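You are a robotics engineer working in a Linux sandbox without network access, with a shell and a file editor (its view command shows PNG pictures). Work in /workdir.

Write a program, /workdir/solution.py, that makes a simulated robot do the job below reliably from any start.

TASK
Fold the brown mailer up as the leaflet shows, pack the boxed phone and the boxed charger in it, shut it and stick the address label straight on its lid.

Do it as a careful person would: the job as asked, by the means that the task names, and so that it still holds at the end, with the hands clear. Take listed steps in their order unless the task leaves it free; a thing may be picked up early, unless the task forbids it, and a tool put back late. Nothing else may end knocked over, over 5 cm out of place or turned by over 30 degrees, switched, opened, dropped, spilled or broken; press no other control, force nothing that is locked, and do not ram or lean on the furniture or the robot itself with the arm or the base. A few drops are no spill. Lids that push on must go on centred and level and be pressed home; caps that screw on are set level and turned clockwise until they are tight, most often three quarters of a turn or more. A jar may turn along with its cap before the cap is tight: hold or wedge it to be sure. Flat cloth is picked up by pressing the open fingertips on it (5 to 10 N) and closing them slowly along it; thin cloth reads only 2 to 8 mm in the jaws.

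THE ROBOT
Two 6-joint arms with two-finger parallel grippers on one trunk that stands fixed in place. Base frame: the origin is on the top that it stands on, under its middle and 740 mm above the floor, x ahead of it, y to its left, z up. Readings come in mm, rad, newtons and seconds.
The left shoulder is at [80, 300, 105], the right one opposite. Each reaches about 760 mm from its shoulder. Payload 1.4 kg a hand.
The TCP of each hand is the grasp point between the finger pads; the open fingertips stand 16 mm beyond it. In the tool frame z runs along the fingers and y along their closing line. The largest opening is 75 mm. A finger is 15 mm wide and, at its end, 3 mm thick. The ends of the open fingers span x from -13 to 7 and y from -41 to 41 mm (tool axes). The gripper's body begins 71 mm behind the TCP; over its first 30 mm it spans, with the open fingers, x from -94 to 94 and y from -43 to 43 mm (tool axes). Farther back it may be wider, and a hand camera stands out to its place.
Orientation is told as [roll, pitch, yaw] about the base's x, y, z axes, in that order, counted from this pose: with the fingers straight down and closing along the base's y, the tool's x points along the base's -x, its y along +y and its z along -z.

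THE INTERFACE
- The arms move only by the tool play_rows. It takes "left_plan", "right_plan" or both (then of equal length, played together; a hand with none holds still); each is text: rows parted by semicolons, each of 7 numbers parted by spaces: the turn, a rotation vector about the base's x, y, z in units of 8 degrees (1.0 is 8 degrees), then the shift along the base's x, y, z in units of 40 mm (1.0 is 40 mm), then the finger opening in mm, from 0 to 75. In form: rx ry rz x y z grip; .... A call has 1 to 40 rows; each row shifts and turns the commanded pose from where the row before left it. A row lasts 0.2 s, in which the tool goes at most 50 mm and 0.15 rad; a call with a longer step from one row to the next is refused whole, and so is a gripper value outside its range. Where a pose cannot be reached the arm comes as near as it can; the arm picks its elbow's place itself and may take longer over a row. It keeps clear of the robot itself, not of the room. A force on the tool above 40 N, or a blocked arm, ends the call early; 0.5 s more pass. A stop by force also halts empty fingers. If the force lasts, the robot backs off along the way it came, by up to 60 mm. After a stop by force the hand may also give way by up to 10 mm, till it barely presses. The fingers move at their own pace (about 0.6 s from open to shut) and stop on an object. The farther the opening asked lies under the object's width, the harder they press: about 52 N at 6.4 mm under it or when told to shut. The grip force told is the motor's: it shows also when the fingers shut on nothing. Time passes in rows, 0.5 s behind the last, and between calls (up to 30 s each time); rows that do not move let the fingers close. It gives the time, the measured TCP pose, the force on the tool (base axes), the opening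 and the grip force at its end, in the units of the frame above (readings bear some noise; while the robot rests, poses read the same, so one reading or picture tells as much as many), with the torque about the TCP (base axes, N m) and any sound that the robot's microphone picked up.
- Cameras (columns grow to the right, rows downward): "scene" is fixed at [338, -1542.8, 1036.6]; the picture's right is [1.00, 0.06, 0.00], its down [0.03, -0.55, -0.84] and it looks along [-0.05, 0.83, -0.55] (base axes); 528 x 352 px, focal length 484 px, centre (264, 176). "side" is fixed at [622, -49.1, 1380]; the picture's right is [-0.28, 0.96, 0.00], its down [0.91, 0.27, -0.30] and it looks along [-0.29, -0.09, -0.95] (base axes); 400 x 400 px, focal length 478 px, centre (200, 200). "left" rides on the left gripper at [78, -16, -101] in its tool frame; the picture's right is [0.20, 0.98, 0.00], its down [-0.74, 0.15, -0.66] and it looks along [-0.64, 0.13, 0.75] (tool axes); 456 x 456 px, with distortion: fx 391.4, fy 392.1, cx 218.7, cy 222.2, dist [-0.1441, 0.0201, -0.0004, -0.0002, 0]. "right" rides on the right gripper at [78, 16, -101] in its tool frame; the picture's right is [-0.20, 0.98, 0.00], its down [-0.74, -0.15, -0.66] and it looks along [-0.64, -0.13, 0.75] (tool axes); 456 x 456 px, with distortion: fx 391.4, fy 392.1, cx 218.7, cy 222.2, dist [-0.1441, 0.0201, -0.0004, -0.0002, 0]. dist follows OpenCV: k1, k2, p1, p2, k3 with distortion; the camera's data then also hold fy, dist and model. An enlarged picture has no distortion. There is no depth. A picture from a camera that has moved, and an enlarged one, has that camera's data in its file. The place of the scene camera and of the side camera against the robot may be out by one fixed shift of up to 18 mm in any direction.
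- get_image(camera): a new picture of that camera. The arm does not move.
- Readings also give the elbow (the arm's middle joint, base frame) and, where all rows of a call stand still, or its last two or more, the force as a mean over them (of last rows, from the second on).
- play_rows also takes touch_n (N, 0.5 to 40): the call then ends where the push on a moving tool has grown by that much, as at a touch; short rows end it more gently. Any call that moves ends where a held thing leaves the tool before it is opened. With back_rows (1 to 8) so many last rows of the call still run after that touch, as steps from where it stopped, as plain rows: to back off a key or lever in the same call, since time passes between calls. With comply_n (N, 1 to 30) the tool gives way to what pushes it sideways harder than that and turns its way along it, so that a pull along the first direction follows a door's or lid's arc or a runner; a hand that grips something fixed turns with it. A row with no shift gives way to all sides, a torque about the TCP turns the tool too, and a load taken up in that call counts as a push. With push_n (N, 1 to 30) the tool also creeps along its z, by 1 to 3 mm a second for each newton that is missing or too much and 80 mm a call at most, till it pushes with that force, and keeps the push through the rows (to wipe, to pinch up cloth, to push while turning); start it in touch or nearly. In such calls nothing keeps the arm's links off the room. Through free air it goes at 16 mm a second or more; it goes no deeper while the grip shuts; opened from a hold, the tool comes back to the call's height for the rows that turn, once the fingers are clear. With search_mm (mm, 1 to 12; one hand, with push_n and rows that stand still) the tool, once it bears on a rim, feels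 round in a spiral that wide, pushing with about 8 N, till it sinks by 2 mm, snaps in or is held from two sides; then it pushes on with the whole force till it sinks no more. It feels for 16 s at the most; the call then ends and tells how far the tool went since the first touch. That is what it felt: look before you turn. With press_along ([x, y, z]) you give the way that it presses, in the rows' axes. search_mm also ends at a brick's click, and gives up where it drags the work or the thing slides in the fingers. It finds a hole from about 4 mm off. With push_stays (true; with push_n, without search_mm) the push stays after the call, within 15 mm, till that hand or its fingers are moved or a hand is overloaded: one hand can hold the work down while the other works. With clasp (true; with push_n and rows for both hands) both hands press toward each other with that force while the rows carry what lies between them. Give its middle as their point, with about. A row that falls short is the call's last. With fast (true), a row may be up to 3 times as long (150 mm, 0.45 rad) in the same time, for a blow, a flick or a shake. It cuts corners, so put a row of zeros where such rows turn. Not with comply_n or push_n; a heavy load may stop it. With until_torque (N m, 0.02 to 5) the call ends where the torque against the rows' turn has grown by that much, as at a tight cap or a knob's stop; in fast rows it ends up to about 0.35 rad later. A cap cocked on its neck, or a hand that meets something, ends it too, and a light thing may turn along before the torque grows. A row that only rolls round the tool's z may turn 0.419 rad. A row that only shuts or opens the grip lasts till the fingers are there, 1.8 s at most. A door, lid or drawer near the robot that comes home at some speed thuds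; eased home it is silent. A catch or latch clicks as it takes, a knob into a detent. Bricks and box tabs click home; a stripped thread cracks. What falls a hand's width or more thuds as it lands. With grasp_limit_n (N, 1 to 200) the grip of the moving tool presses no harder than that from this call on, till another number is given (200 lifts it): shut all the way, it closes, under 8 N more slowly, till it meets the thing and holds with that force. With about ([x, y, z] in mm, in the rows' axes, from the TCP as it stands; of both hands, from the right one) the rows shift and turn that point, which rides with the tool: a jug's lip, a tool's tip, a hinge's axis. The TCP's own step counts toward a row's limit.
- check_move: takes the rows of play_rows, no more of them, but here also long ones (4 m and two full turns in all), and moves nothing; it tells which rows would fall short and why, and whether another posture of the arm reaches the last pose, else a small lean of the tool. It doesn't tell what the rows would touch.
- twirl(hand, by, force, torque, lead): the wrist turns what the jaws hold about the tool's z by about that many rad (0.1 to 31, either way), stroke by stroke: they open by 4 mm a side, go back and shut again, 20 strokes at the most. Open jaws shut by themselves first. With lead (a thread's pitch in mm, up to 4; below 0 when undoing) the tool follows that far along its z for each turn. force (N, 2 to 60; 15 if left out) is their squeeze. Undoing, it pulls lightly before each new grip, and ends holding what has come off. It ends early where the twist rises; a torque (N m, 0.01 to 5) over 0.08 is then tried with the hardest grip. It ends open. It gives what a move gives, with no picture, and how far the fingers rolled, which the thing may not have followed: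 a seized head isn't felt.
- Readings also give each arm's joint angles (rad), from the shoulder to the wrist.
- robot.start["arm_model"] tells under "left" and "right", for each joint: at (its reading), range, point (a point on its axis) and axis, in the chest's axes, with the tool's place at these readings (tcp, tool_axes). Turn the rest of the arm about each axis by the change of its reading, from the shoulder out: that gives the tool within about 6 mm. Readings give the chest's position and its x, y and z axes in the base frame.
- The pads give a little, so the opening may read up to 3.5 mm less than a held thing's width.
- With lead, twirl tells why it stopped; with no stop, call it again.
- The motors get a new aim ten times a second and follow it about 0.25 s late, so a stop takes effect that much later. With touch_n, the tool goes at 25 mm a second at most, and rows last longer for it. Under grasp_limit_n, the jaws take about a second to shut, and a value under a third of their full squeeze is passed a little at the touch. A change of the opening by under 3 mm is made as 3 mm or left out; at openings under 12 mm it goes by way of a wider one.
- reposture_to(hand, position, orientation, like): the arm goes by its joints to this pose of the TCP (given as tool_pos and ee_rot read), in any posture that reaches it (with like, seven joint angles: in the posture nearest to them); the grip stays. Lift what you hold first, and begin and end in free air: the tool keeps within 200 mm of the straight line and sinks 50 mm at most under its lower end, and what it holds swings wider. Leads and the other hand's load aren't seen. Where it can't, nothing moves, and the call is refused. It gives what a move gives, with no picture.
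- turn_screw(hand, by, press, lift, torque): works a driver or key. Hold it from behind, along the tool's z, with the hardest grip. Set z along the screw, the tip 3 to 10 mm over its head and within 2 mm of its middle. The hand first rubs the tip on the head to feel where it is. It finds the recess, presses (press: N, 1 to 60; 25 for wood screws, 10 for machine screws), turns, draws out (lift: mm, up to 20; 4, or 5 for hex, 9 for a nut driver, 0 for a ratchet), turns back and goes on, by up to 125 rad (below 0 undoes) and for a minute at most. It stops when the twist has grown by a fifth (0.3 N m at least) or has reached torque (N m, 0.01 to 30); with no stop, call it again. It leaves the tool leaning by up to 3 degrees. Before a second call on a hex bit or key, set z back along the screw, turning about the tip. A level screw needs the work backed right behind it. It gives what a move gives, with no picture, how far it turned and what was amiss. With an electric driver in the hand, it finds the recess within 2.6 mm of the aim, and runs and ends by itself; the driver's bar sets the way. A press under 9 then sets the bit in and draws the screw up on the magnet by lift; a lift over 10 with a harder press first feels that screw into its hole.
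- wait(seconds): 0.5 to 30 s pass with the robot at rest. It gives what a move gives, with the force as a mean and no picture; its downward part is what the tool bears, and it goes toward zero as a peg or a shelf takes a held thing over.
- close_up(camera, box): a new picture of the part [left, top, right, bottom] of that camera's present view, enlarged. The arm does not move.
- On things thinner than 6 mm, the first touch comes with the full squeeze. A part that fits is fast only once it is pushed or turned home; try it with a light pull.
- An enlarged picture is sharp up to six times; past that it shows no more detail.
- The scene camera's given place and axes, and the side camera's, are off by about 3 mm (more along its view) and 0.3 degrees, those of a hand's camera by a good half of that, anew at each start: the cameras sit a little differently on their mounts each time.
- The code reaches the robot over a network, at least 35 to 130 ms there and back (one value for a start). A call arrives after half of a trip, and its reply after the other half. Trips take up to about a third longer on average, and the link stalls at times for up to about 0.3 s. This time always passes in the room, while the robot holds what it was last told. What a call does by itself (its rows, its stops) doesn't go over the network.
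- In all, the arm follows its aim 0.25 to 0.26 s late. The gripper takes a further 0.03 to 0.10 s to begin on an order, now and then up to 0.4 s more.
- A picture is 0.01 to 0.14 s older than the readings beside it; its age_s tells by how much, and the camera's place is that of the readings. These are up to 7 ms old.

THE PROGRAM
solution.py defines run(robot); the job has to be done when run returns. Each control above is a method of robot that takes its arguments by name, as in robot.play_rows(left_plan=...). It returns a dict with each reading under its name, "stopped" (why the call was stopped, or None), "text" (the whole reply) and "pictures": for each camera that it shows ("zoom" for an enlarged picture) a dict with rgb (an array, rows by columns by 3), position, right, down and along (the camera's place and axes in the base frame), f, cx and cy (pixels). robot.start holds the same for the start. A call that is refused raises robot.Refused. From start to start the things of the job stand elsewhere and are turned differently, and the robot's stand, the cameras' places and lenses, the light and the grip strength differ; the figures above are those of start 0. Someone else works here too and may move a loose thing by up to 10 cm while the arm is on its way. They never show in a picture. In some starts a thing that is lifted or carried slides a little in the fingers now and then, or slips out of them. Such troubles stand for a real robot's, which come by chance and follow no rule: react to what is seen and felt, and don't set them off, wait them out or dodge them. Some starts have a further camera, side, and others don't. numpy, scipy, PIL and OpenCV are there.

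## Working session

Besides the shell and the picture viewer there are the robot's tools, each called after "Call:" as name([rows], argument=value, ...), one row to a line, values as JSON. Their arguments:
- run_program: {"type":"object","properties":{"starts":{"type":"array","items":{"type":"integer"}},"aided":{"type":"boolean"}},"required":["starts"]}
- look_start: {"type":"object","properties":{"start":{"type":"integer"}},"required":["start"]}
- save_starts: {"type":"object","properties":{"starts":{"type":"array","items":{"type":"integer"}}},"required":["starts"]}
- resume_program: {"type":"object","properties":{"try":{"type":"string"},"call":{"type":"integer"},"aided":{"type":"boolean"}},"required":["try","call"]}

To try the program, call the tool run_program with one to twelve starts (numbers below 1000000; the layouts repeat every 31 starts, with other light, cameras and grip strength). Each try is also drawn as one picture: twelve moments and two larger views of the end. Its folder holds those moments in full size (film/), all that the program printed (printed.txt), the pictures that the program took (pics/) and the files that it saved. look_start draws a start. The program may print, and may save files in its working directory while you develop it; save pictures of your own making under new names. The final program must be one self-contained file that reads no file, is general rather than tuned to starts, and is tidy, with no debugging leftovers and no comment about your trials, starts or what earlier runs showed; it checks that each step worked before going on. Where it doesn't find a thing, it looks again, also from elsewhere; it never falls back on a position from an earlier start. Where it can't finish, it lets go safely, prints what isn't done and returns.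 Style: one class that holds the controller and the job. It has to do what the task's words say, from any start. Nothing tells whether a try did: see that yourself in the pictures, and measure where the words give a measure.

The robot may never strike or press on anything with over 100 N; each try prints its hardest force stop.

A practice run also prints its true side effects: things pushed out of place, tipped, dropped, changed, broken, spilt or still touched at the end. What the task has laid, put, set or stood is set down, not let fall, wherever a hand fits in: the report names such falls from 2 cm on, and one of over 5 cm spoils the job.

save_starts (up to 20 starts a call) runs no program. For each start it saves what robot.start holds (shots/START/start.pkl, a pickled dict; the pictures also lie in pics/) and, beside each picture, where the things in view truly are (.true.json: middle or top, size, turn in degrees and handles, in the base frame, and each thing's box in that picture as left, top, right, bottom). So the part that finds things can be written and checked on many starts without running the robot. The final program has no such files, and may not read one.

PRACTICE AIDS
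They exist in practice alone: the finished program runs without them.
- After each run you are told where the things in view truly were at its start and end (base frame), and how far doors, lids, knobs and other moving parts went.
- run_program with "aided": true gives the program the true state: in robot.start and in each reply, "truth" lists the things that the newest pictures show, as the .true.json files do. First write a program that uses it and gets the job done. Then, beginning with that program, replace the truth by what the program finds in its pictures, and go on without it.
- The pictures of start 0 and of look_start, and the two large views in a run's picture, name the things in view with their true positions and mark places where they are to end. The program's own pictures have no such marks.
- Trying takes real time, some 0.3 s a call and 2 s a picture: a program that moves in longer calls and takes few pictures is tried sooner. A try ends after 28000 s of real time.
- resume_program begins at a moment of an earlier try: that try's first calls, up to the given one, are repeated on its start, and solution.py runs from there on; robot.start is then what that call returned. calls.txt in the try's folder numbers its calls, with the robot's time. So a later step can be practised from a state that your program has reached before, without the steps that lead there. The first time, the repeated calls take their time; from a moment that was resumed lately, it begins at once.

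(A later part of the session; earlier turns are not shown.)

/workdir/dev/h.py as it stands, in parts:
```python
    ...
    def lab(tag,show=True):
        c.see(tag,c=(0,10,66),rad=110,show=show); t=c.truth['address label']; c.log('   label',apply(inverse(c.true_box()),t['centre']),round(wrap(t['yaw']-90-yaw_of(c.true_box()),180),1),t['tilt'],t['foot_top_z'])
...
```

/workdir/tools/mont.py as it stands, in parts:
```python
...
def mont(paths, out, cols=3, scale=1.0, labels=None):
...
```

```bash
cd /workdir && cat src/z_dev.py dev/x9.py dev/x8.py mk.sh sh.sh show.sh tools/dry.py tools/off.py
```

```text
import pickle, base64, traceback, zlib
np.set_printoptions(precision=1, suppress=True, linewidth=200)
SKIP=('left_','right_','time','chest','right joints','left joints','hardest press','stops so far')
OFF={13:([0.5,-0.9,-0.7,0.15,1.8,-0.7],[0.08,-1.68,0.1,-1.01,-0.57,2.53])}
NAMES={'front wall':'front','back wall':'back','lid':'lid','tuck flap':'flap'}
for w,s_ in(('left',-1),('right',1)):
    NAMES.update({w+' front ear':('front ear',s_),w+' back ear':('back ear',s_),w+' outer wall':('outer',s_),w+' wall top':('rim',s_),w+' inner wall':('inner',s_)})
def short(k): return k if isinstance(k,str) else ''.join(w[0] for w in k[0].split())+'+-'[k[1]<0]
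def proj(p,X):
    Y=(np.asarray(X,float)-p['position'])@np.array([p['right'],p['down'],p['along']]).T
    return np.array([p['f']*Y[0]/Y[2]+p['cx'],p['f']*Y[1]/Y[2]+p['cy']])
class Dev(MailerJob):
    def __init__(s,robot):
        s.f=open('log.txt','w'); s.rec=[]; s.n=0; s.truth={}; s.cams=dict(robot.start.get('pictures',{})); s.shown=0
        st=None
        if 'STATE' in globals():
            st=pickle.loads(zlib.decompress(base64.b64decode(STATE)))
            s.__dict__.update(st); s.robot=robot; s.reading=robot.start
        else: MailerJob.__init__(s,robot)
        s.note(robot.start)
    def log(s,*a): print(*a,file=s.f,flush=True)
    def note(s,r):
        for t in r.get('truth',[]) or []: s.truth[t['name'].replace('brown mailer ','')]=dict(t,at=r.get('time',s.reading['time']))
    def take(s,r):
        s.n+=1; s.note(r); s.reading=r
        extra=[l for l in r['text'].split('\n') if not l.startswith(SKIP) and 'changed by as much' not in l and l.strip()]
        if extra: s.log('   >>',' | '.join(extra)[:230])
    def command(s,h,M):
        q,room=s.solve(h,M)
        if room<s.__dict__.get('_worst',0): s._worst=room; s._wq=(h,np.degrees(q).round())
        return MailerJob.command(s,h,M)
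    def play(s,h,path,grip=None,tag=None,**kw):
        s._worst=0; ok=MailerJob.play(s,h,path,grip,**kw)
        if s._worst<0: s.log('   !! limit',round(s._worst,1),*s._wq)
        if tag: s.state(tag,[h])
        if ok and 'push_n' not in kw: s.rec.append(dict(cam=None,hand=h,q=s.joints(h),sent=s.sent[h],read=s.read_pose(h),F=np.array(s.reading[h+'_wrist_force']),M=np.array(s.reading[h+'_moment'])))
        return ok
    def state(s,tag='',hands=HANDS):
        for h in hands:
            P=s.tool(h); C=s.aim[h]; R=s.box[:3,:3].T
            s.log(f"#{s.n} {s.reading['time']:.0f}s {tag} {h[0]} tip{apply(inverse(s.box),s.tip(h))} lag{R@(apply(C,TIP)-s.tip(h))} rl{norm(rotation_vector(C@inverse(P))):.0f} F{R@s.force(h)} w{s.opening(h)} g{s.reading[h+'_grip_force']}")
    def keep(s,p,cam,name):
        s.rec.append(dict(cam=cam,name=name,pic=p,n=s.n,r={k:v for k,v in s.reading.items() if k not in('pictures','text','truth')},truth=dict(s.truth),box=s.box.copy(),folds=dict(s.folds)))
        if name: s.shown+=1; cv2.imwrite(f'v_{s.shown:02d}_{name}.png',p['rgb'][:,:,::-1])
    def pic(s,cam,name=None):
        r=s.robot.get_image(camera=cam); s.n+=1; s.note(r); p=s.cams[cam]=r['pictures'][cam]; s.keep(p,cam,name); return p
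    def zoom(s,cam,c,rad,name=None):
        p=s.cams[cam]; H,W=p['rgb'].shape[:2]
        u,v=proj(p,c); w=min(H/2,p['f']*rad/norm(np.array(c)-p['position'])); wx=w*W/H
        u=np.clip(u,wx,W-wx); v=np.clip(v,w,H-w)
        r=s.robot.close_up(camera=cam,box=[int(max(0,u-wx)),int(max(0,v-w)),int(min(W,u+wx)),int(min(H,v+w))]); s.n+=1; s.note(r)
        z=r['pictures']['zoom']; s.keep(z,cam+'_zoom',name); return z
    def true_box(s):
        m=s.truth['brown mailer']; y=yaw_of(s.box)
        return flat_pose(m['centre'][0],m['centre'][1],y+wrap(m['yaw']-90-y,180))
    def angles(s,tag=''):
        m=s.truth['brown mailer']; now=max(t['at'] for t in s.truth.values())
        for k,t in s.truth.items():
            if 'now' in t and k not in NAMES:
                NAMES[k]=('wing',-1 if 'left' in k else 1) if 'left' in k or 'right' in k else 'flap'
        s.log(f'  T#{s.n}',tag,np.array(m['centre']),round(yaw_of(s.true_box())),m['tilt'],' '.join(f"{short(NAMES[k])}={t['now']:.0f}{'?' if t['at']<now-1 else ''}" for k,t in sorted(s.truth.items()) if 'now' in t and abs(t['now'] or 0)>1))
    def see(s,name,cam='side',rad=230,c=(0,0,40),show=True):
        s.zoom(cam,apply(s.box,c),rad,name if show else None); s.angles(name)
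    def sync(s,**guess):
        if 'dry' in vars(type(s.robot)) and s.n>0: return
        s.box=s.true_box()
        for k,t in s.truth.items():
            if 'now' in t and k in NAMES: s.folds[NAMES[k]]=t['now']
    def route(s,h,*a,**k):
        path=MailerJob.route(s,h,*a,**k)
        if path is None: raise RuntimeError('no route '+h)
        return path
    def mark(s,name):
        s.take(s.robot.wait(seconds=0.5))
        st={k:v for k,v in s.__dict__.items() if k not in('robot','f','rec','reading','shown')}
        st['cams']={k:dict(v,rgb=np.zeros(v['rgb'].shape,np.uint8)) for k,v in s.cams.items()}
        open(f'mark_{name}.txt','w').write(f'{s.n}\n'+base64.b64encode(zlib.compress(pickle.dumps(st))).decode())
        s.log('MARK',name,s.n)
def run(robot):
    c=Dev(robot)
    try: exp(c)
    except Exception: c.log(traceback.format_exc())
    finally: pickle.dump(c.rec,open('rec.pkl','wb'))
def exp(c):
    setup(c); things(c)
    R=tool_axes(110,15); P=c.box@tip_pose(R,[-20,0,7])
    c.travel('left',up(P,25),60); c.move('left',P)
    c.move('left',rest=5,push_n=8); c.nudge('left',[60,0,0],step=4,rest=2,push_n=8,tag='drag'); rise(c,'left',25)
    c.see('drag',show=False); c.sync()
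    hold(c,'left',(-40,55),tool_axes(110,15),20,0)
    Y=-45; g=(10,10,10); h='right'
    arc=lambda a,r:vec(66.4+r*cos(a),Y,r*sin(a))
    H=tool_axes(180,-35,45)
    W=plan(c,h,[([160,Y,30],H,g,{}),([150,Y,-15],H,g,{}),([116,Y,-15],H,g,{})]+[(arc(a,48)+[-14*sin(a),0,0],tool_axes(180,-35+a*0.3,45-a*0.1),g,{}) for a in (0,20,40,60,80,100,120)]+[(arc(a,48)+3*vec(sin(a),0,-cos(a))-[16,0,0],tool_axes(180,5,30),g,{}) for a in(135,145)],point=(6,0,16),skip=['front',('front ear',1),('front ear',-1)])
    c.travel(h,W[0],0); c.move(h,*W[1:],step=8,tag='145'); c.see('145',show=False)
    flatten(c,h,1)
    rise(c,h,30); c.nudge(h,[70,0,40],step=10); rise(c,'left',60); c.see('off'); c.sync(); away(c,h)
    carry2(c,'left',flat_pose(328,101,100),30,1,10); c.see('S2',show=False); c.sync(); c.mark('S2')
    back(c)
def back(c):
    h='right'
    hold(c,'left',(28,10),tool_axes(90,10,-12),20,0)
    g=(10,10,10); H=tool_axes(90,0,56); Y=-82
    arc=lambda a,r,Y=Y:vec(-66.4-r*cos(a),Y,r*sin(a))
    lid=lambda a,r:vec(-126+10*(a>80)-r*cos(a),Y+25,22*min(1,a/100)+r*sin(a))
    sk=['back','lid','flap',('wing',1),('wing',-1),('back ear',1),('back ear',-1)]
    W=plan(c,h,[([-345,Y+25,25],H,g,{}),([-340,Y+25,-18],H,g,{}),([-292,Y+25,-18],H,g,{})]+[(lid(a,r),H,g,{}) for a,r in((10,160),(30,148),(50,130),(64,112),(90,98),(120,92))],skip=sk)
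    c.travel(h,W[0],0); c.move(h,*W[1:],step=10,tag='lid'); c.see('lid',c=(-100,0,60),rad=200); c.take(c.robot.wait(seconds=3))
    W=plan(c,h,[(lid(60,95),H,g,{}),([-175,Y,30],H,g,{}),([-155,Y,-10],H,g,{}),([-110,Y,-10],H,g,{})]+[(arc(a,44,np.interp(a,[25,100],[Y,-35]))+[10*sin(a),0,0],H,g,{}) for a in(25,45,65,85,100,115)]+[(arc(a,48,-35)+3*vec(-sin(a),0,-cos(a))+[12,0,0],tool_axes(90,0,45),g,{}) for a in(132,)],skip=sk)
    c.move(h,*W[:3],step=10,tag='down'); c.see('down',c=(-100,0,60),rad=200)
    if not c.move(h,W[3],step=6,tag='under'): return
    c.see('under',c=(-100,0,60),rad=200,show=False)
    c.move(h,*W[4:],step=8,tag='130'); c.see('130',c=(-50,0,100),rad=200); c.mark('130')
    c.anchor(h); c.nudge(h,[0,0,-16],step=6,tag='bear'); c.see('bear',show=False)
    c.anchor('left'); c.nudge('left',[0,0,20],step=10); c.nudge('left',c.box[:3,:3]@vec(25,0,55),step=10); c.nudge('left',c.box[:3,:3]@vec(120,0,30),step=15); c.state('free',[h]); c.see('free')
    flatten(c,h,-1)
    c.anchor(h); c.nudge(h,c.box[:3,:3]@vec(-25,0,22),step=6); c.nudge(h,c.box[:3,:3]@vec(-80,0,0),step=10); c.see('off'); c.sync(); c.mark('back')
def exp(c):
    c.see('s',show=False); c.sync(); c.things.pop('phone',None); c.travel('left',tip_pose(tool_axes(180,20),[200,480,200])); take_label(c,['right']); c.mark('label'); c.shown=0
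    import os,glob; [os.remove(f) for f in glob.glob('v_*')]
    lay_label(c); c.mark('laid')
#!/bin/bash
# mk.sh experiment.py [mark file]
cd /workdir; cat src/[a-y]_*.py src/z_dev.py dev/h.py $1 > solution.py
if [ -n "$2" ]; then echo "STATE='$(tail -1 $2)'" >> solution.py; echo "resume $(dirname $2) call $(head -1 $2)"; fi
python3 -m py_compile solution.py
#!/bin/bash
./show.sh $1 $2 | sed 's/be-=[0-9]*?* fe-=[0-9]*?* //; s/be+=[0-9]*?* fe+=[0-9]*?* //; s/[ior][+-]=[0-9]*?* //g' | grep -v "^  plan  [lr] 0/0.[0-9]$"
#!/bin/bash
# show.sh [cols] [scale] : log and named pictures of the latest run
cd /workdir; d=$(ls -d runs/* | tail -1); grep -v "plan.*[lr] \(0/0.[0-9] *\)*$" $d/log.txt | cut -c1-260
ls $d/v_*.png >/dev/null 2>&1 && python3 tools/mont.py view/a.png ${1:-4} ${2:-0.8} $d/v_*.png
# dry run of solution.py on a perfect, contact-free robot: python3 tools/dry.py START
import sys,os,pickle,json,numpy as np
k=int(sys.argv[1]); G={}; os.makedirs('/tmp/dry',exist_ok=True); os.chdir('/tmp/dry'); exec(open('/workdir/solution.py').read(),G)
from scipy.spatial.transform import Rotation as Rot
class Robot:
    dry=1
    class Refused(Exception): pass
    def __init__(s):
        s.start=pickle.load(open(f'/workdir/shots/{k}/start.pkl','rb')); th={}
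        for c in ['scene','side','left','right']:
            for t in json.load(open(f'/workdir/shots/{k}/pics/000_{c}.true.json'))['things']: th[t['name']]=t
        s.j=G['MailerJob'](s); s.P={h:s.j.read_pose(h) for h in G['HANDS']}; s.r=dict(s.start,text='')
        if 'STATE' in G:
            st=pickle.loads(G['zlib'].decompress(G['base64'].b64decode(G['STATE']))); s.P=dict(st['sent']); s.upd(); s.r['time']=1; s.start=dict(s.r)
        else: s.start['truth']=list(th.values())
    def upd(s):
        for h,P in s.P.items():
            q=s.j.solve(h,P)[0]; s.r[h+'_joint angles']=np.insert(q,2,0); s.r[h+'_tool_pos']=P[:3,3].copy(); s.r[h+'_ee_rot']=Rot.from_matrix(P[:3,:3]@G['TOOL_DOWN']).as_euler('xyz')
    def play_rows(s,left_plan=None,right_plan=None,**kw):
        s.r=dict(s.r)
        for h,p in(('left',left_plan),('right',right_plan)):
            for row in (p.split(';') if p else []):
                v=np.array(row.split(),float); assert np.linalg.norm(v[:3])*8<8.6 and np.linalg.norm(v[3:6])<1.25,row
                s.P[h]=G['pose'](G['rotation'](v[:3]*8)@s.P[h][:3,:3],s.P[h][:3,3]+v[3:6]*40); s.r[h+'_gripper_width']=v[6]
        s.r['time']+=0.5+0.2*len((left_plan or right_plan).split(';')); s.upd(); return s.r
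    def wait(s,seconds): return s.r
    def close_up(s,camera,box): return dict(s.r,pictures={'zoom':dict(rgb=np.zeros((9,9,3),np.uint8))})
    def get_image(s,camera): return dict(s.r,pictures={camera:dict(rgb=np.zeros((9,9,3),np.uint8))})
G['run'](Robot())
print(''.join(l for l in open('log.txt') if not l.startswith(('#','  T#','MARK'))))
import glob,pickle,sys,os,json
exec(compile(''.join(open(f).read() for f in sorted(glob.glob('/workdir/src/[a-y]_*.py'))),'SRC','exec'))
np.set_printoptions(precision=1, suppress=True, linewidth=200)
sys.path.insert(0,'/workdir/tools')
from mont import mont
class Fake:
    def __init__(s,k): s.start=pickle.load(open(f'/workdir/shots/{k}/start.pkl','rb'))
def truth(s):
    th={}
    for c in ['scene','side','left','right']:
        for t in json.load(open(f'/workdir/shots/{s}/pics/000_{c}.true.json'))['things']: th[t['name']]=t
    return th
```

```bash
cd /workdir && cat dev/fit1.py dev/v2.py dev/v3.py dev/maps.py dev/blank.py; ls shots/13 shots/13/pics; cat shots/13/pics/*side.true.json | head -c 5000
```

```text
from scipy.ndimage import map_coordinates
from scipy.optimize import least_squares
def cardness(rgb):
    f=cv2.GaussianBlur(rgb.astype(np.float32),(0,0),0.8)+6
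    return np.log(f[...,0]/f[...,2])*0.5+np.log(f[...,0]/f[...,1])
def samples(poly,step=4):
    P=[];N=[]
    for a,b in zip(poly,np.roll(poly,-1,0)):
        L=np.linalg.norm(b-a)
        if L<6: continue
        t=(b-a)/L
        for s in np.arange(2,L-1.5,step): P.append(a+t*s); N.append([t[1],-t[0]])
    return np.array(P),np.array(N)
SP,SN=samples(OUT)
cut=(abs(abs(SP[:,0])-68.6)<1)&(abs(SP[:,1])>105)&(abs(SP[:,1])<168)
SP,SN=SP[~cut],SN[~cut]
for sx in(1,-1):
  for sy in(1,-1):
    P,N=samples(np.array([(21,99.3),(49,99.3),(49,104),(21,104)])+[0 if sx>0 else -70,0 if sy>0 else -203.3],3)
    SP=np.r_[SP,P];SN=np.r_[SN,-N]
def hand_mask(rgb):
    g=cv2.GaussianBlur(rgb.astype(np.float32),(0,0),1.5)
    return cv2.dilate(((g.max(-1)<62)).astype(np.uint8),np.ones((7,7)))>0
def delta(x,c): return T(None,c+x[3:6])@T(rv(x[:3]/200))@T(None,-c)
def fit_flat(p,B,C0=None,mask=None,prior=(12,6),reach=(30,20,12,6,4,3)):
    C0=cam_T(p) if C0 is None else C0
    F=cardness(p['rgb']); H,W=F.shape; x=np.zeros(6); c=C0[:3,3]
    if mask is None: mask=np.zeros((H,W),bool)
    N3=np.c_[SN,np.zeros(len(SN))]@B[:3,:3].T
    X=ap(B,np.c_[SP,np.full(len(SP),3.)])
    facing=((c-X)*N3).sum(1)>0
    slot=(abs(SP[:,0])<50)&(abs(SP[:,1])<105)
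    for R in reach:
        C=delta(x,c)@C0
        Y=ap(inv(C),X); uv=project(p,X,C)
        t=project(p,X+np.cross([0,0,1],N3),C)-uv; n=np.c_[t[:,1],-t[:,0]]; n/=np.linalg.norm(n,axis=1)[:,None]
        n*=np.sign(((project(p,X+N3,C)-uv)*n).sum(1))[:,None]
        ok=(Y[:,2]>30)&(np.hypot(Y[:,0],Y[:,1])<Y[:,2])&(uv>3).all(1)&(uv[:,0]<W-4)&(uv[:,1]<H-4)
        s=np.arange(-R-2,R+2.1,0.5)
        Q=uv[:,None]+n[:,None]*s[None,:,None]
        pr=map_coordinates(F,[Q[...,1],Q[...,0]],order=1,mode='nearest')
        mk=map_coordinates(mask.astype(np.uint8),[Q[...,1],Q[...,0]],order=0,cval=1)
        g=(pr[:,:-6]-pr[:,6:])*(1-mk[:,3:-3]); ss=s[3:-3]
        k=(g*np.exp(-0.5*(ss/(R*1.0))**2)).argmax(1); gg=g[np.arange(len(g)),k]
        ok&=gg>0.08
        if ok.sum()<15: return None
        tgt=uv+n*ss[k][:,None]
        def res(x):
            r=((project(p,X[ok],delta(x,c)@C0)-tgt[ok])*n[ok]).sum(1)
            return r
        for it in range(6):
            r=res(x); Jm=np.stack([(res(x+e*0.1)-r)/0.1 for e in np.eye(6)],1)
            w=1/(1+(r/(R/4))**2)/max(1,R/3)**2*0.3
            Pm=np.diag([1/prior[0]**2]*3+[1/prior[1]**2]*3)
            Hs=Jm.T@(Jm*w[:,None])+Pm
            x=x-np.linalg.solve(Hs,Jm.T@(w*r)+Pm@x)
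    r=res(x)
    return delta(x,c)@C0,np.linalg.inv(Hs),(abs(r)<1.5).sum(),np.median(abs(r)),x,(X[ok],tgt[ok],n[ok],abs(r)<1.5)
for f in('kin','blank','fit1','model0'): exec(open(f'/workdir/dev/{f}.py').read())
import sys; sys.path.insert(0,'tools')
from mont import mont
rec=pickle.load(open('runs/006_start13/rec.pkl','rb'))
B=T(Rz(2.1),[262,16.7,0]); ims=[]; out=[]
for h in HANDS:
  E=[e for e in rec if e['cam']==h]
  mask=hand_mask(np.percentile([e['pic']['rgb'] for e in E],85,axis=0))
  for e in E:
    p=e['pic']; o=fit_flat(p,B,mask=mask)
    if o is None: continue
    C,cov,n,med,x,ob=o; P=pose_of(e['r'],h); D=C@inv(cam_T(p)); Pt=D@P
    sd=np.sqrt(np.diag(cov))
    if n>70 and med<0.6:
        print(h[0],n,round(med,2),'q',np.degrees(np.array(e['r'][h+'_joint angles'])[J]).round(0),'rot',np.degrees(logR(D[:3,:3])),'tcp',Pt[:3,3]-P[:3,3],'sd',sd[3:])
        out.append((h,e,ob,C,cov))
    im=p['rgb'][:,:,::-1].copy()
    for (u,v),g in zip(project(p,ob[0],C),ob[3]): cv2.circle(im,(int(round(u)),int(round(v))),1,(0,255,0) if g else (0,0,255),-1)
    ims.append(im)
  print('cam in tool',(inv(P)@cam_T(p)).round(4).tolist())
mont(ims[::4],'view/a.png',4,0.7)
pickle.dump(out,open('view/cal13.pkl','wb'))
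for f in('kin','blank','fit1','model0'): exec(open(f'/workdir/dev/{f}.py').read())
out=pickle.load(open('view/cal13.pkl','rb'))
am=pickle.load(open('shots/13/start.pkl','rb'))['arm_model']
def grav(a,q):
    F=a.frames(q); pt=a.pt
    ms=[(1,1.3,(pt[1]+pt[2])/2),(2,0.9,(pt[2]+pt[3])/2+[40,0,0]),(3,0.45,pt[4]),(4,0.35,pt[5]+[0,0,20]),(5,0.7,pt[5]+[-5,0,-50])]
    tau=np.zeros(6)
    for j in range(6):
        ax=F[j][:3,:3]@a.ax[j]; o=ap(F[j],pt[j])
        for k,m,c in ms:
            if k>=j: tau[j]+=ax@np.cross((ap(F[k],c)-o)/1000,[0,0,-9.81*m])
    return tau
for h in HANDS:
    a=Arm(am[h]); E=[o for o in out if o[0]==h]
    D=[]
    for _,e,ob,C,cov in E:
        q=np.array(e['r'][h+'_joint angles'])[J]; P,Jm=a.jac(q); Pr=pose_of(e['r'],h)
        D.append((q,Pr,Jm,grav(a,q),inv(Pr)@cam_T(e['pic']),C,np.linalg.cholesky(np.linalg.inv(cov)).T,P))
    print(h,'fk err',np.abs([d[7][:3,3]-d[1][:3,3] for d in D]).max(0), 'tau range',np.min([d[3] for d in D],0),np.max([d[3] for d in D],0))
    for mode in('off','off+cam','off+cam+grav','off+cam+grav+sign'):
        def pred(x,d):
            dq=np.radians(x[:6]+x[12:18]*d[3]+x[18:24]*np.tanh(d[3]/0.05)); v=d[2]@dq
            P=T(rv(v[3:])@d[1][:3,:3],d[1][:3,3]+v[:3])
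            return P,P@d[4]@T(rv(np.radians(x[6:9])),x[9:12])
        sig=np.r_[[3]*6,[0.2]*3 if 'cam' in mode else [1e-4]*3,[1.5]*3 if 'cam' in mode else [1e-4]*3,[.3,.3,.3,1,1,1] if 'grav' in mode else [1e-4]*6,[.5]*6 if 'sign' in mode else [1e-4]*6,.5,.5,.2]
        def res(x,raw=False):
            R=[]
            W=T(None,[262+x[24],17+x[25],0])@T(Rz(x[26]))@T(None,[-262,-17,0])
            for d in D:
                P,C=pred(x,d); Ct=W@d[5]
                e=np.r_[logR(C[:3,:3]@Ct[:3,:3].T)*200,C[:3,3]-Ct[:3,3]]
                R.append(d[6]@e)
            return np.array(R) if raw else np.r_[np.ravel(R),x/sig]
        s=least_squares(res,np.zeros(27),x_scale=sig,loss='soft_l1')
        R=res(s.x,True)
        print(mode,'chi/view',np.sqrt((R**2).sum(1)).round(0).astype(int)); np.set_printoptions(precision=2); print('   ',s.x[:6],s.x[6:12],s.x[12:18],s.x[18:24],s.x[24:]); np.set_printoptions(precision=1)
for f in('kin','blank'): exec(open(f'/workdir/dev/{f}.py').read())
import sys,os; sys.path.insert(0,'tools')
from mont import mont
def truth(s):
    th={}
    for c in ['scene','side','left','right']:
        for t in json.load(open(f'shots/{s}/pics/000_{c}.true.json'))['things']: th[t['name']]=t
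    return th
if __name__=='__main__':
  ims=[]; S=0.25
  for s in range(31):
    st=pickle.load(open(f'shots/{s}/start.pkl','rb')); p=st['pictures']['side']; th=truth(s)
    xs=np.arange(-200,520,1/S); ys=np.arange(-800,700,1/S)
    G=np.stack(list(np.meshgrid(xs,ys,indexing='ij'))+[np.zeros((len(xs),len(ys)))],-1)
    uv=project(p,G).astype(np.float32); im=cv2.remap(p['rgb'],uv[...,0],uv[...,1],cv2.INTER_LINEAR)[:,:,::-1].copy()
    px=lambda P:np.round((np.asarray(P)[:,[1,0]]-[ys[0],xs[0]])*S).astype(np.int32)
    m=th['brown mailer']; B=T(Rz(m['yaw']-90),m['centre'])
    cv2.polylines(im,[px(ap(B,np.c_[OUT,0*OUT[:,0]]))],True,(0,255,255),1)
    for n in('label feeder','address label','boxed phone','boxed charger'):
        if n in th:
            t=th[n]; cv2.polylines(im,[px(ap(T(Rz(t['yaw']),t['centre']),np.array([[1,1,0],[1,-1,0],[-1,-1,0],[-1,1,0]])*np.array(t['size'])/2))],True,(0,0,255),1)
    for c in([60,300],[60,-300],[0,0]): cv2.circle(im,tuple(px([c])[0]),int(45*S),(0,255,0),1)
    cv2.line(im,tuple(px([[400,-800]])[0]),tuple(px([[400,700]])[0]),(255,0,255),1)
    ims.append(im)
  mont(ims,'view/a.png',4,1.0,[str(s) for s in range(31)])
# flat outline, +Y half, from front notch to the tuck flap's middle
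HALF=[(129.3,11),(129.3,105),(127,105),(125,141.7),(111.3,167),(73.6,167),(69.3,163),(69.3,112),(67.9,112),(67.9,171.3),(63.6,171.3),(60.7,238.5),
 (47,238.5),(46,241.5),(24,241.5),(23,238.5),(-23,238.5),(-24,241.5),(-46,241.5),(-47,238.5),(-60.7,238.5),(-63.6,171.3),(-67.9,171.3),(-67.9,112),(-69.3,112),(-69.3,163),(-73.6,167),(-111.3,167),(-125,141.7),(-127,105),(-129.3,105),(-129.3,97.4),
 (-132.4,97.4),(-133.5,104),(-138,114.6),(-146,124),(-157,133),(-186,150.7),(-233,150.7),(-252,97.4),(-259,97.4),(-259,92.5),(-296,92.5),(-306,89.5),(-313,82),(-315.7,72)]
OUT=np.array(HALF+[(x,-y) for x,y in HALF[::-1]]+[(121.5,-7.8),(118.3,0),(121.5,7.8)],float)
shots/13:
pics
start.pkl

shots/13/pics:
000_left.json
000_left.png
000_left.true.json
000_right.json
000_right.png
000_right.true.json
000_scene.json
000_scene.png
000_scene.true.json
000_side.json
000_side.png
000_side.true.json
{"time_s": 0.0, "things": [{"name": "brown mailer", "centre": [262.0, 17.0, 2.0], "size": [216.0, 133.0, 3.0], "yaw": 92.0, "tilt": 0, "foot_top_z": [0.0, 3.0], "box": [142, 156, 216, 231]}, {"name": "boxed phone", "centre": [286.0, -343.0, 9.0], "size": [135.0, 56.0, 18.0], "yaw": -174.0, "tilt": 0, "foot_top_z": [0.0, 18.0], "box": [87, 268, 131, 308]}, {"name": "brown mailer inside", "top": [258.0, 16.0, 3.0], "size": [172.0, 106.0], "yaw": 92.0}, {"name": "boxed charger", "centre": [173.0, -410.0, 10.0], "size": [80.0, 46.0, 20.0], "yaw": 87.0, "tilt": 0, "foot_top_z": [0.0, 20.0], "box": [52, 268, 83, 299]}, {"name": "address label", "centre": [367.0, 341.0, 75.0], "size": [60.0, 90.0, 0.0], "yaw": 83.0, "tilt": 0, "foot_top_z": [74.0, 76.0], "box": [250, 112, 275, 139]}, {"name": "label feeder", "centre": [330.0, 346.0, 38.0], "size": [120.0, 118.0, 75.0], "yaw": 83.0, "tilt": 0, "foot_top_z":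 [0.0, 75.0], "box": [231, 97, 276, 150]}, {"name": "brown mailer right front ear", "centre": [354.0, 155.0, 2.0], "handles": [[349.0, 179.0, 2.0]], "moves": "turns", "axis": [1.0, 0.04, 0.0], "pivot": [357.0, 125.0, 2.0], "now": -0.0, "shut_open": [90.0, 0.0], "box": [216, 165, 237, 188]}, {"name": "brown mailer right inner wall", "centre": [254.0, 226.0, 2.0], "handles": [[253.0, 249.0, 2.0]], "moves": "turns", "axis": [1.0, 0.04, 0.0], "pivot": [255.0, 195.0, 2.0], "now": 0.0, "shut_open": [90.0, 0.0], "box": [195, 128, 236, 160]}, {"name": "brown mailer left inner wall", "centre": [270.0, -193.0, 2.0], "handles": [[271.0, -216.0, 2.0]], "moves": "turns", "axis": [-1.0, -0.04, 0.0], "pivot": [268.0, -161.0, 2.0], "now": 0.0, "shut_open": [90.0, 0.0], "box": [118, 226, 163, 264]}, {"name": "brown mailer right wall top", "centre": [255.0, 191.0, 2.0], "moves": "turns", "axis": [1.0, 0.04, 0.0], "pivot": [255.0, 188.0, 2.0], "now": 0.0, "shut_open": [90.0, 0.0], "box": [194, 141, 227, 162]}, {"name": "brown mailer left front ear", "centre": [364.0, -115.0, 2.0], "handles": [[360.0, -139.0, 2.0]], "moves": "turns", "axis": [-1.0, -0.04, 0.0], "pivot": [364.0, -85.0, 2.0], "now": -0.0, "shut_open": [90.0, 0.0], "box": [167, 231, 193, 255]}, {"name": "brown mailer left wall top", "centre": [268.0, -158.0, 2.0], "moves": "turns", "axis": [-1.0, -0.04, 0.0], "pivot": [268.0, -155.0, 2.0], "now": 0.0, "shut_open": [90.0, 0.0], "box": [129, 224, 163, 248]}, {"name": "brown mailer right outer wall", "centre": [257.0, 156.0, 2.0], "moves": "turns", "axis": [1.0, 0.04, 0.0], "pivot": [258.0, 125.0, 2.0], "now": 0.0, "shut_open": [90.0, 0.0], "box": [182, 141, 227, 177]}, {"name": "brown mailer left outer wall", "centre": [267.0, -123.0, 2.0], "moves": "turns", "axis": [-1.0, -0.04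, 0.0], "pivot": [266.0, -92.0, 2.0], "now": 0.0, "shut_open": [90.0, 0.0], "box": [129, 208, 176, 248]}, {"name": "brown mailer front wall", "centre": [360.0, 20.0, 2.0], "moves": "turns", "axis": [0.04, -1.0, 0.0], "pivot": [328.0, 19.0, 2.0], "now": 0.0, "shut_open": [90.0, 0.0], "box": [177, 178, 232, 241]}, {"name": "brown mailer right back ear", "centre": [160.0, 148.0, 2.0], "handles": [[163.0, 172.0, 2.0]], "moves": "turns", "axis": [1.0, 0.04, 0.0], "pivot": [159.0, 118.0, 2.0], "now": 0.0, "shut_open": [90.0, 0.0], "box": [167, 136, 191, 156]}]}
```

```bash
cd /workdir && sed -n 188,214p dev/h.py; python3 - <<'E'
import sys; sys.path.insert(0,'tools')
from mont import mont
import cv2
ims=[cv2.imread(f'shots/{k}/pics/000_{c}.png') for k in (0,6,13) for c in ('scene','side','left','right')]
mont(ims,'view/a.png',4,0.9)
E
ls runs/059*/ | head -30; cat tools/mont.py
```

```text
    st=[fold_stop(c,'flap',{'flap':f0},p-70*R[:,2],R,(0,15,0))]+[fold_stop(c,'flap',{'flap':f,'lid':l-12*f/last},p,R,(0,5,0)) for f in np.linspace(f0,last,8)]
    st+=[fold_stop(c,'flap',{'flap':70,'lid':l-6},p-d*R[:,2],R,(10,15,10) if d else g) for d in(0,62)]
    W=plan(c,h,st,20,skip=sk,tag='flap')
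    c.travel(h,W[0],36); c.move(h,W[1],step=10,tag='at'); c.move(h,grip=0); c.move(h,*W[2:9],step=8,tag='bent'); c.see('flap',c=(-60,0,130),rad=200)
    c.take(c.robot.wait(seconds=secs)); c.move(h,W[7],W[6],W[9],step=10); c.move(h,grip=30); c.move(h,W[10],step=10); c.see('flap off',c=(-60,0,130),rad=200,show=False); c.sync()
def wing(c,h,s,last=115,t=72,secs=5,deep=36):
    n=('wing',s); R=edge_axes(s,t); p=vec(-195,s*110,1.5); g=(0,8,0); sk=[n,'lid']; w0=c.folds.get(n,0)
    st=[fold_stop(c,n,{n:w0},p-70*R[:,2],R,g)]+[fold_stop(c,n,{n:w},p,R,g) for w in np.linspace(w0,last,7)]
    st+=[fold_stop(c,n,{n:62},p-d*R[:,2],R,g) for d in(0,70)]
    W=plan(c,h,st,20,skip=sk,tag='wing')
    c.travel(h,W[0],36); c.move(h,W[1],step=10,tag='at'); c.move(h,grip=3); c.move(h,*W[2:8],step=8,tag='bent'); c.see('wing',c=(-60,0,130),rad=200)
    c.take(c.robot.wait(seconds=secs)); c.move(h,W[6],W[5],W[8],step=10); c.move(h,grip=30); c.move(h,W[9],step=10); c.see('wing off',c=(-60,0,130),rad=200,show=False); c.sync()
    R=edge_axes(s,80); at=lambda Y,w:fold_stop(c,'lid',{},[-195,s*Y,w/2-5],R,g)
    W=plan(c,h,[at(165,46),at(96.4-deep,46),at(96.4-deep,12)],46,skip=sk,tag='nip')
    c.travel(h,W[0],46); c.move(h,W[1],step=8,tag='in'); c.see('in',c=(-60,0,130),rad=200)
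    keep_on(c,h,W[2],grip=[12],step=3,rest=2,tag='nip'); c.see('nip',c=(-60,0,130),rad=200)
    c.move(h,W[1],grip=[60],step=5); c.move(h,W[0],step=10); c.see('nip off',c=(-60,0,130),rad=200); c.sync()
def wing(c,h,s,last=108,t=85,secs=0,deep=36,nip=12,secs2=3):
    n=('wing',s); R=edge_axes(s,t); p=vec(-188,s*116,1.5); g=(0,6,0); sk=[n,'lid']; w0=c.folds.get(n,0)
    st=[fold_stop(c,n,{n:w0},p-60*R[:,2],R,g)]+[fold_stop(c,n,{n:w},p,R,g) for w in np.linspace(w0,last,7)]
    st+=[fold_stop(c,n,{n:55},p-d*R[:,2],R,g) for d in(0,55)]
    W=plan(c,h,st,20,skip=sk,tag='wing')
    c.travel(h,W[0],36); c.move(h,W[1],step=10,tag='at'); c.move(h,grip=3); c.move(h,*W[2:8],step=8,tag='bent'); c.see('wing',c=(-60,0,130),rad=200)
    if secs: c.take(c.robot.wait(seconds=secs))
    c.move(h,W[6],W[5],W[8],step=10); c.move(h,grip=30); c.move(h,W[9],step=10); c.see('wing off',c=(-60,0,130),rad=200,show=False); c.sync()
    R=edge_axes(s,80); at=lambda Y,w:fold_stop(c,'lid',{},[-195,s*Y,w/2-5],R,g)
    W=plan(c,h,[at(160,46),at(96.4-deep,46),at(96.4-deep,nip),at(96.4-deep,75),at(150,75)],46,skip=sk,tag='nip')
calls.txt
film
film.png
log.txt
mark_label.txt
mark_laid.txt
mark_pressed.txt
pics
printed.txt
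rec.pkl
solution.py
v_01_over.png
v_02_over.png
v_03_down.png
v_04_down.png
v_05_pressed.png
v_06_open.png
v_07_open.png
v_08_out.png
v_09_out.png
v_10_out.png
v_11_out.png
v_12_free.png
v_13_end.png
import sys, cv2, numpy as np
def mont(paths, out, cols=3, scale=1.0, labels=None):
    ims=[cv2.imread(p) if isinstance(p,str) else p for p in paths]
    ims=[cv2.resize(i,None,fx=scale,fy=scale,interpolation=cv2.INTER_CUBIC if scale>1 else cv2.INTER_AREA) for i in ims]
    h=max(i.shape[0] for i in ims); w=max(i.shape[1] for i in ims)
    rows=(len(ims)+cols-1)//cols
    M=np.zeros((rows*h,cols*w,3),np.uint8)
    for k,i in enumerate(ims):
        r,c=divmod(k,cols); M[r*h:r*h+i.shape[0],c*w:c*w+i.shape[1]]=i
        l=labels[k] if labels else (paths[k].split('/')[-1] if isinstance(paths[k],str) else '')
        cv2.putText(M,l,(c*w+3,r*h+13),0,0.45,(0,255,255),1,cv2.LINE_AA)
    cv2.imwrite(out,M)
if __name__=='__main__':
    mont(sys.argv[4:],sys.argv[1],int(sys.argv[2]),float(sys.argv[3]))
```

View /workdir/view/a.png

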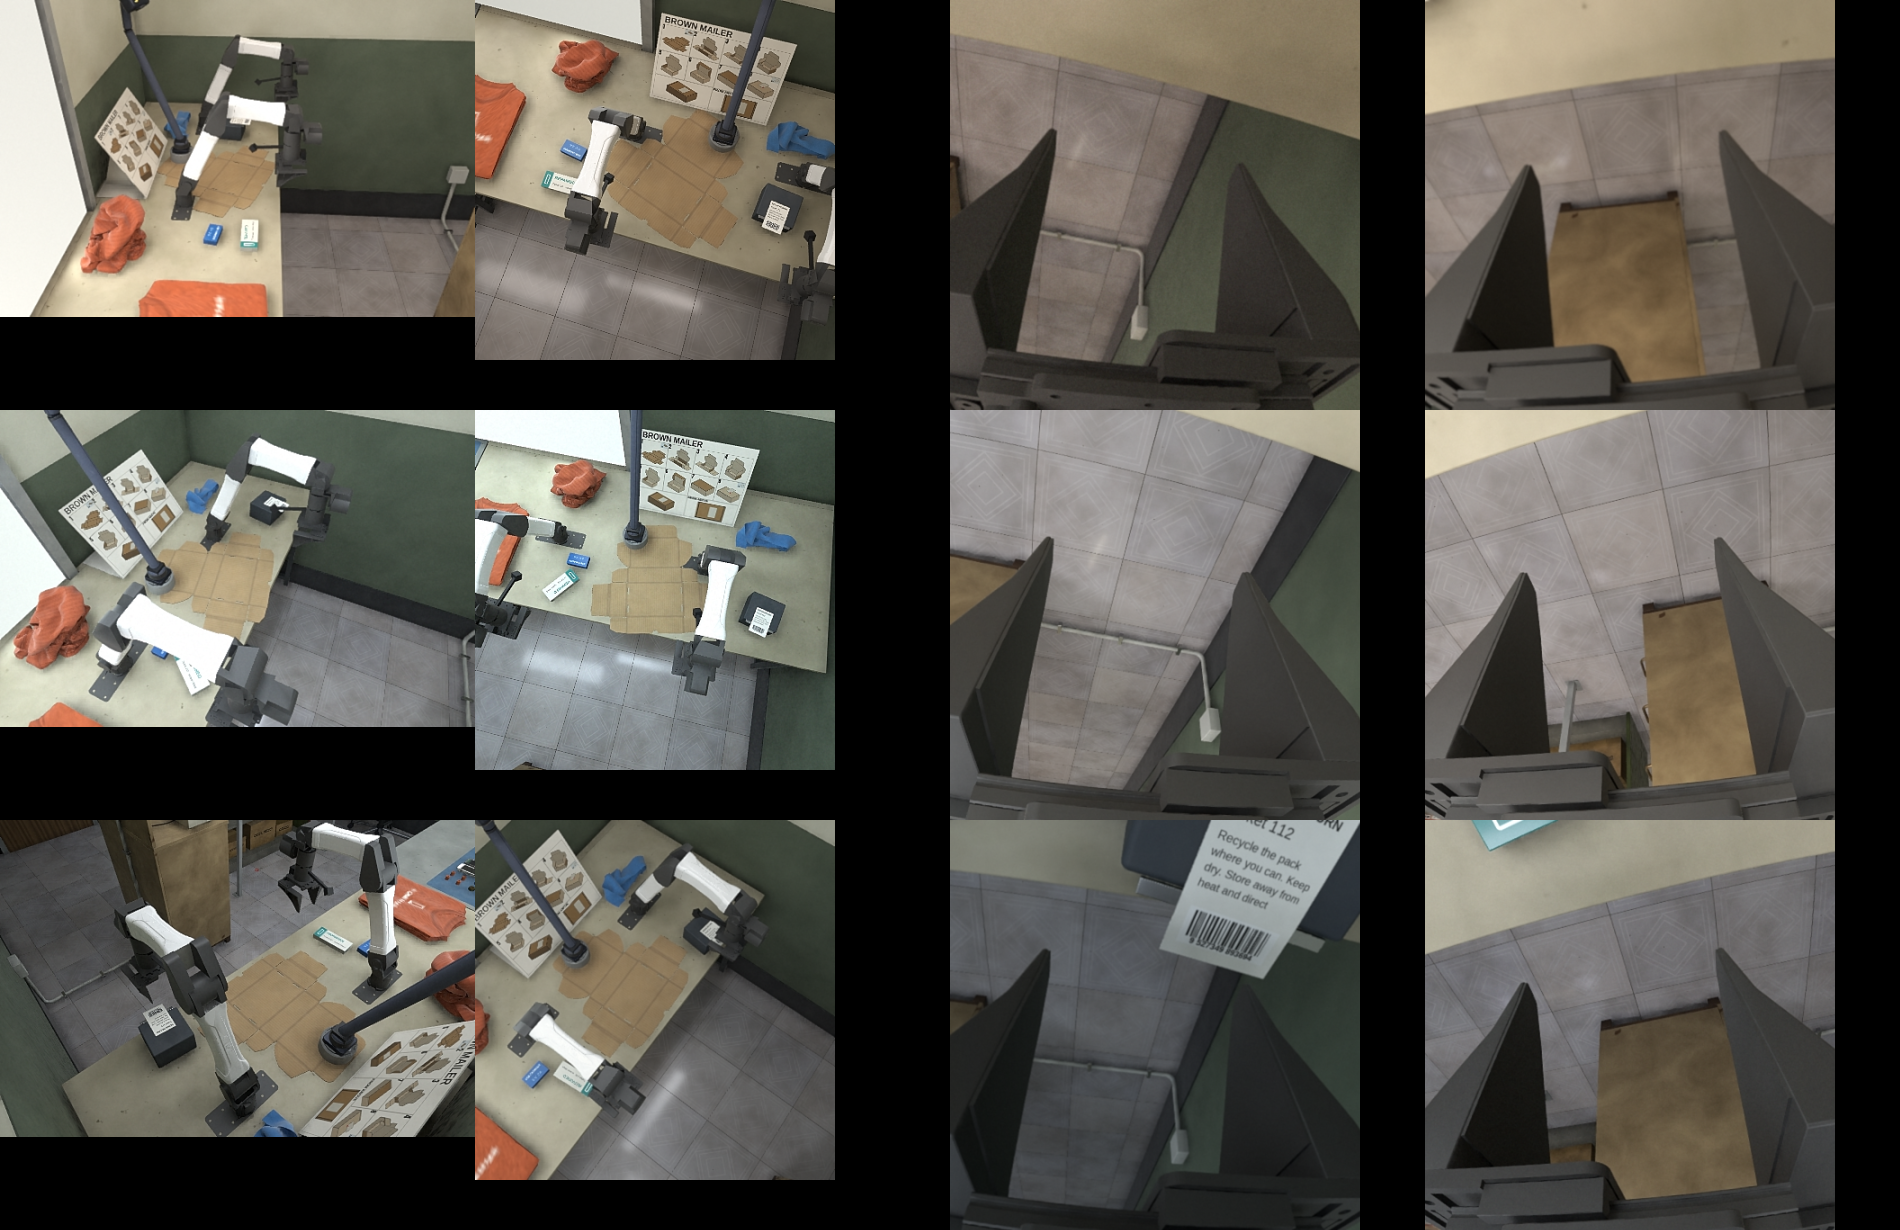

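```bash
cd /workdir && python3 dev/maps.py
```

```text
(no output)
```

View /workdir/view/a.png

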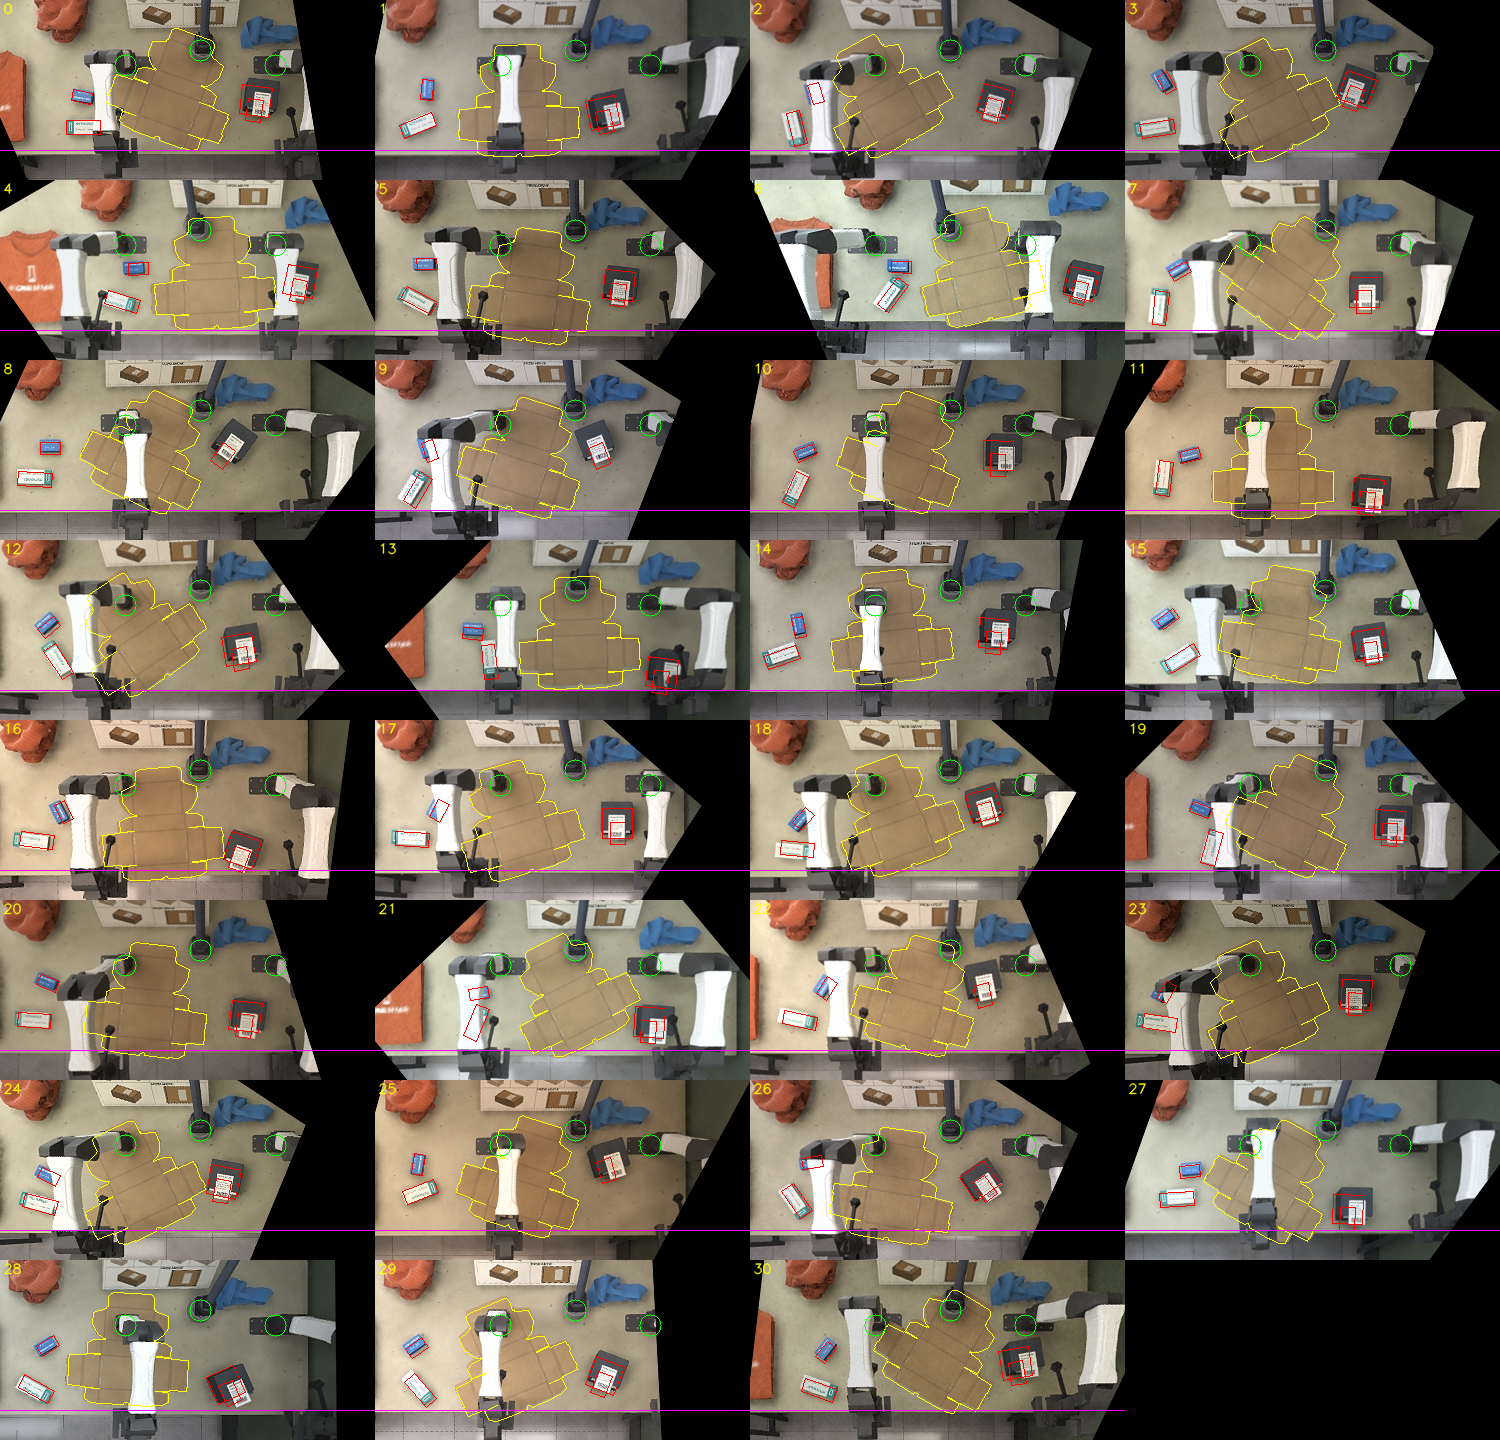

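```bash
cd /workdir && python3 - <<'E'
import pickle,glob,sys,numpy as np,cv2
sys.path.insert(0,'tools')
from mont import mont
ims=[];lab=[];tot=0
for d in sorted(glob.glob('runs/0[345]*')):
    try: R=pickle.load(open(d+'/rec.pkl','rb'))
    except Exception as e: continue
    Z=[e for e in R if e['cam'] and 'zoom' in e['cam']]; tot+=len(Z)
    if d[5:8] in('034','036','039','041','044','047','048','052','055') and Z:
        e=Z[-1]; ims.append(e['pic']['rgb'][:,:,::-1]); lab.append(d[5:8]+e['cam'])
print(tot,{k:v for k,v in e['pic'].items() if k!='rgb'},e['pic']['rgb'].shape)
mont(ims,'view/a.png',3,1.0,lab)
E
```

```text
342 {'position': array([-162.7,  496.5,  851.9]), 'right': array([-0.6553, -0.7554,  0.    ]), 'down': array([-0.5784,  0.5018, -0.6432]), 'along': array([ 0.4859, -0.4215, -0.7657]), 'f': 1388.0, 'cx': 115.6, 'cy': 162.5, 'age_s': 0.048} (352, 528, 3)
```

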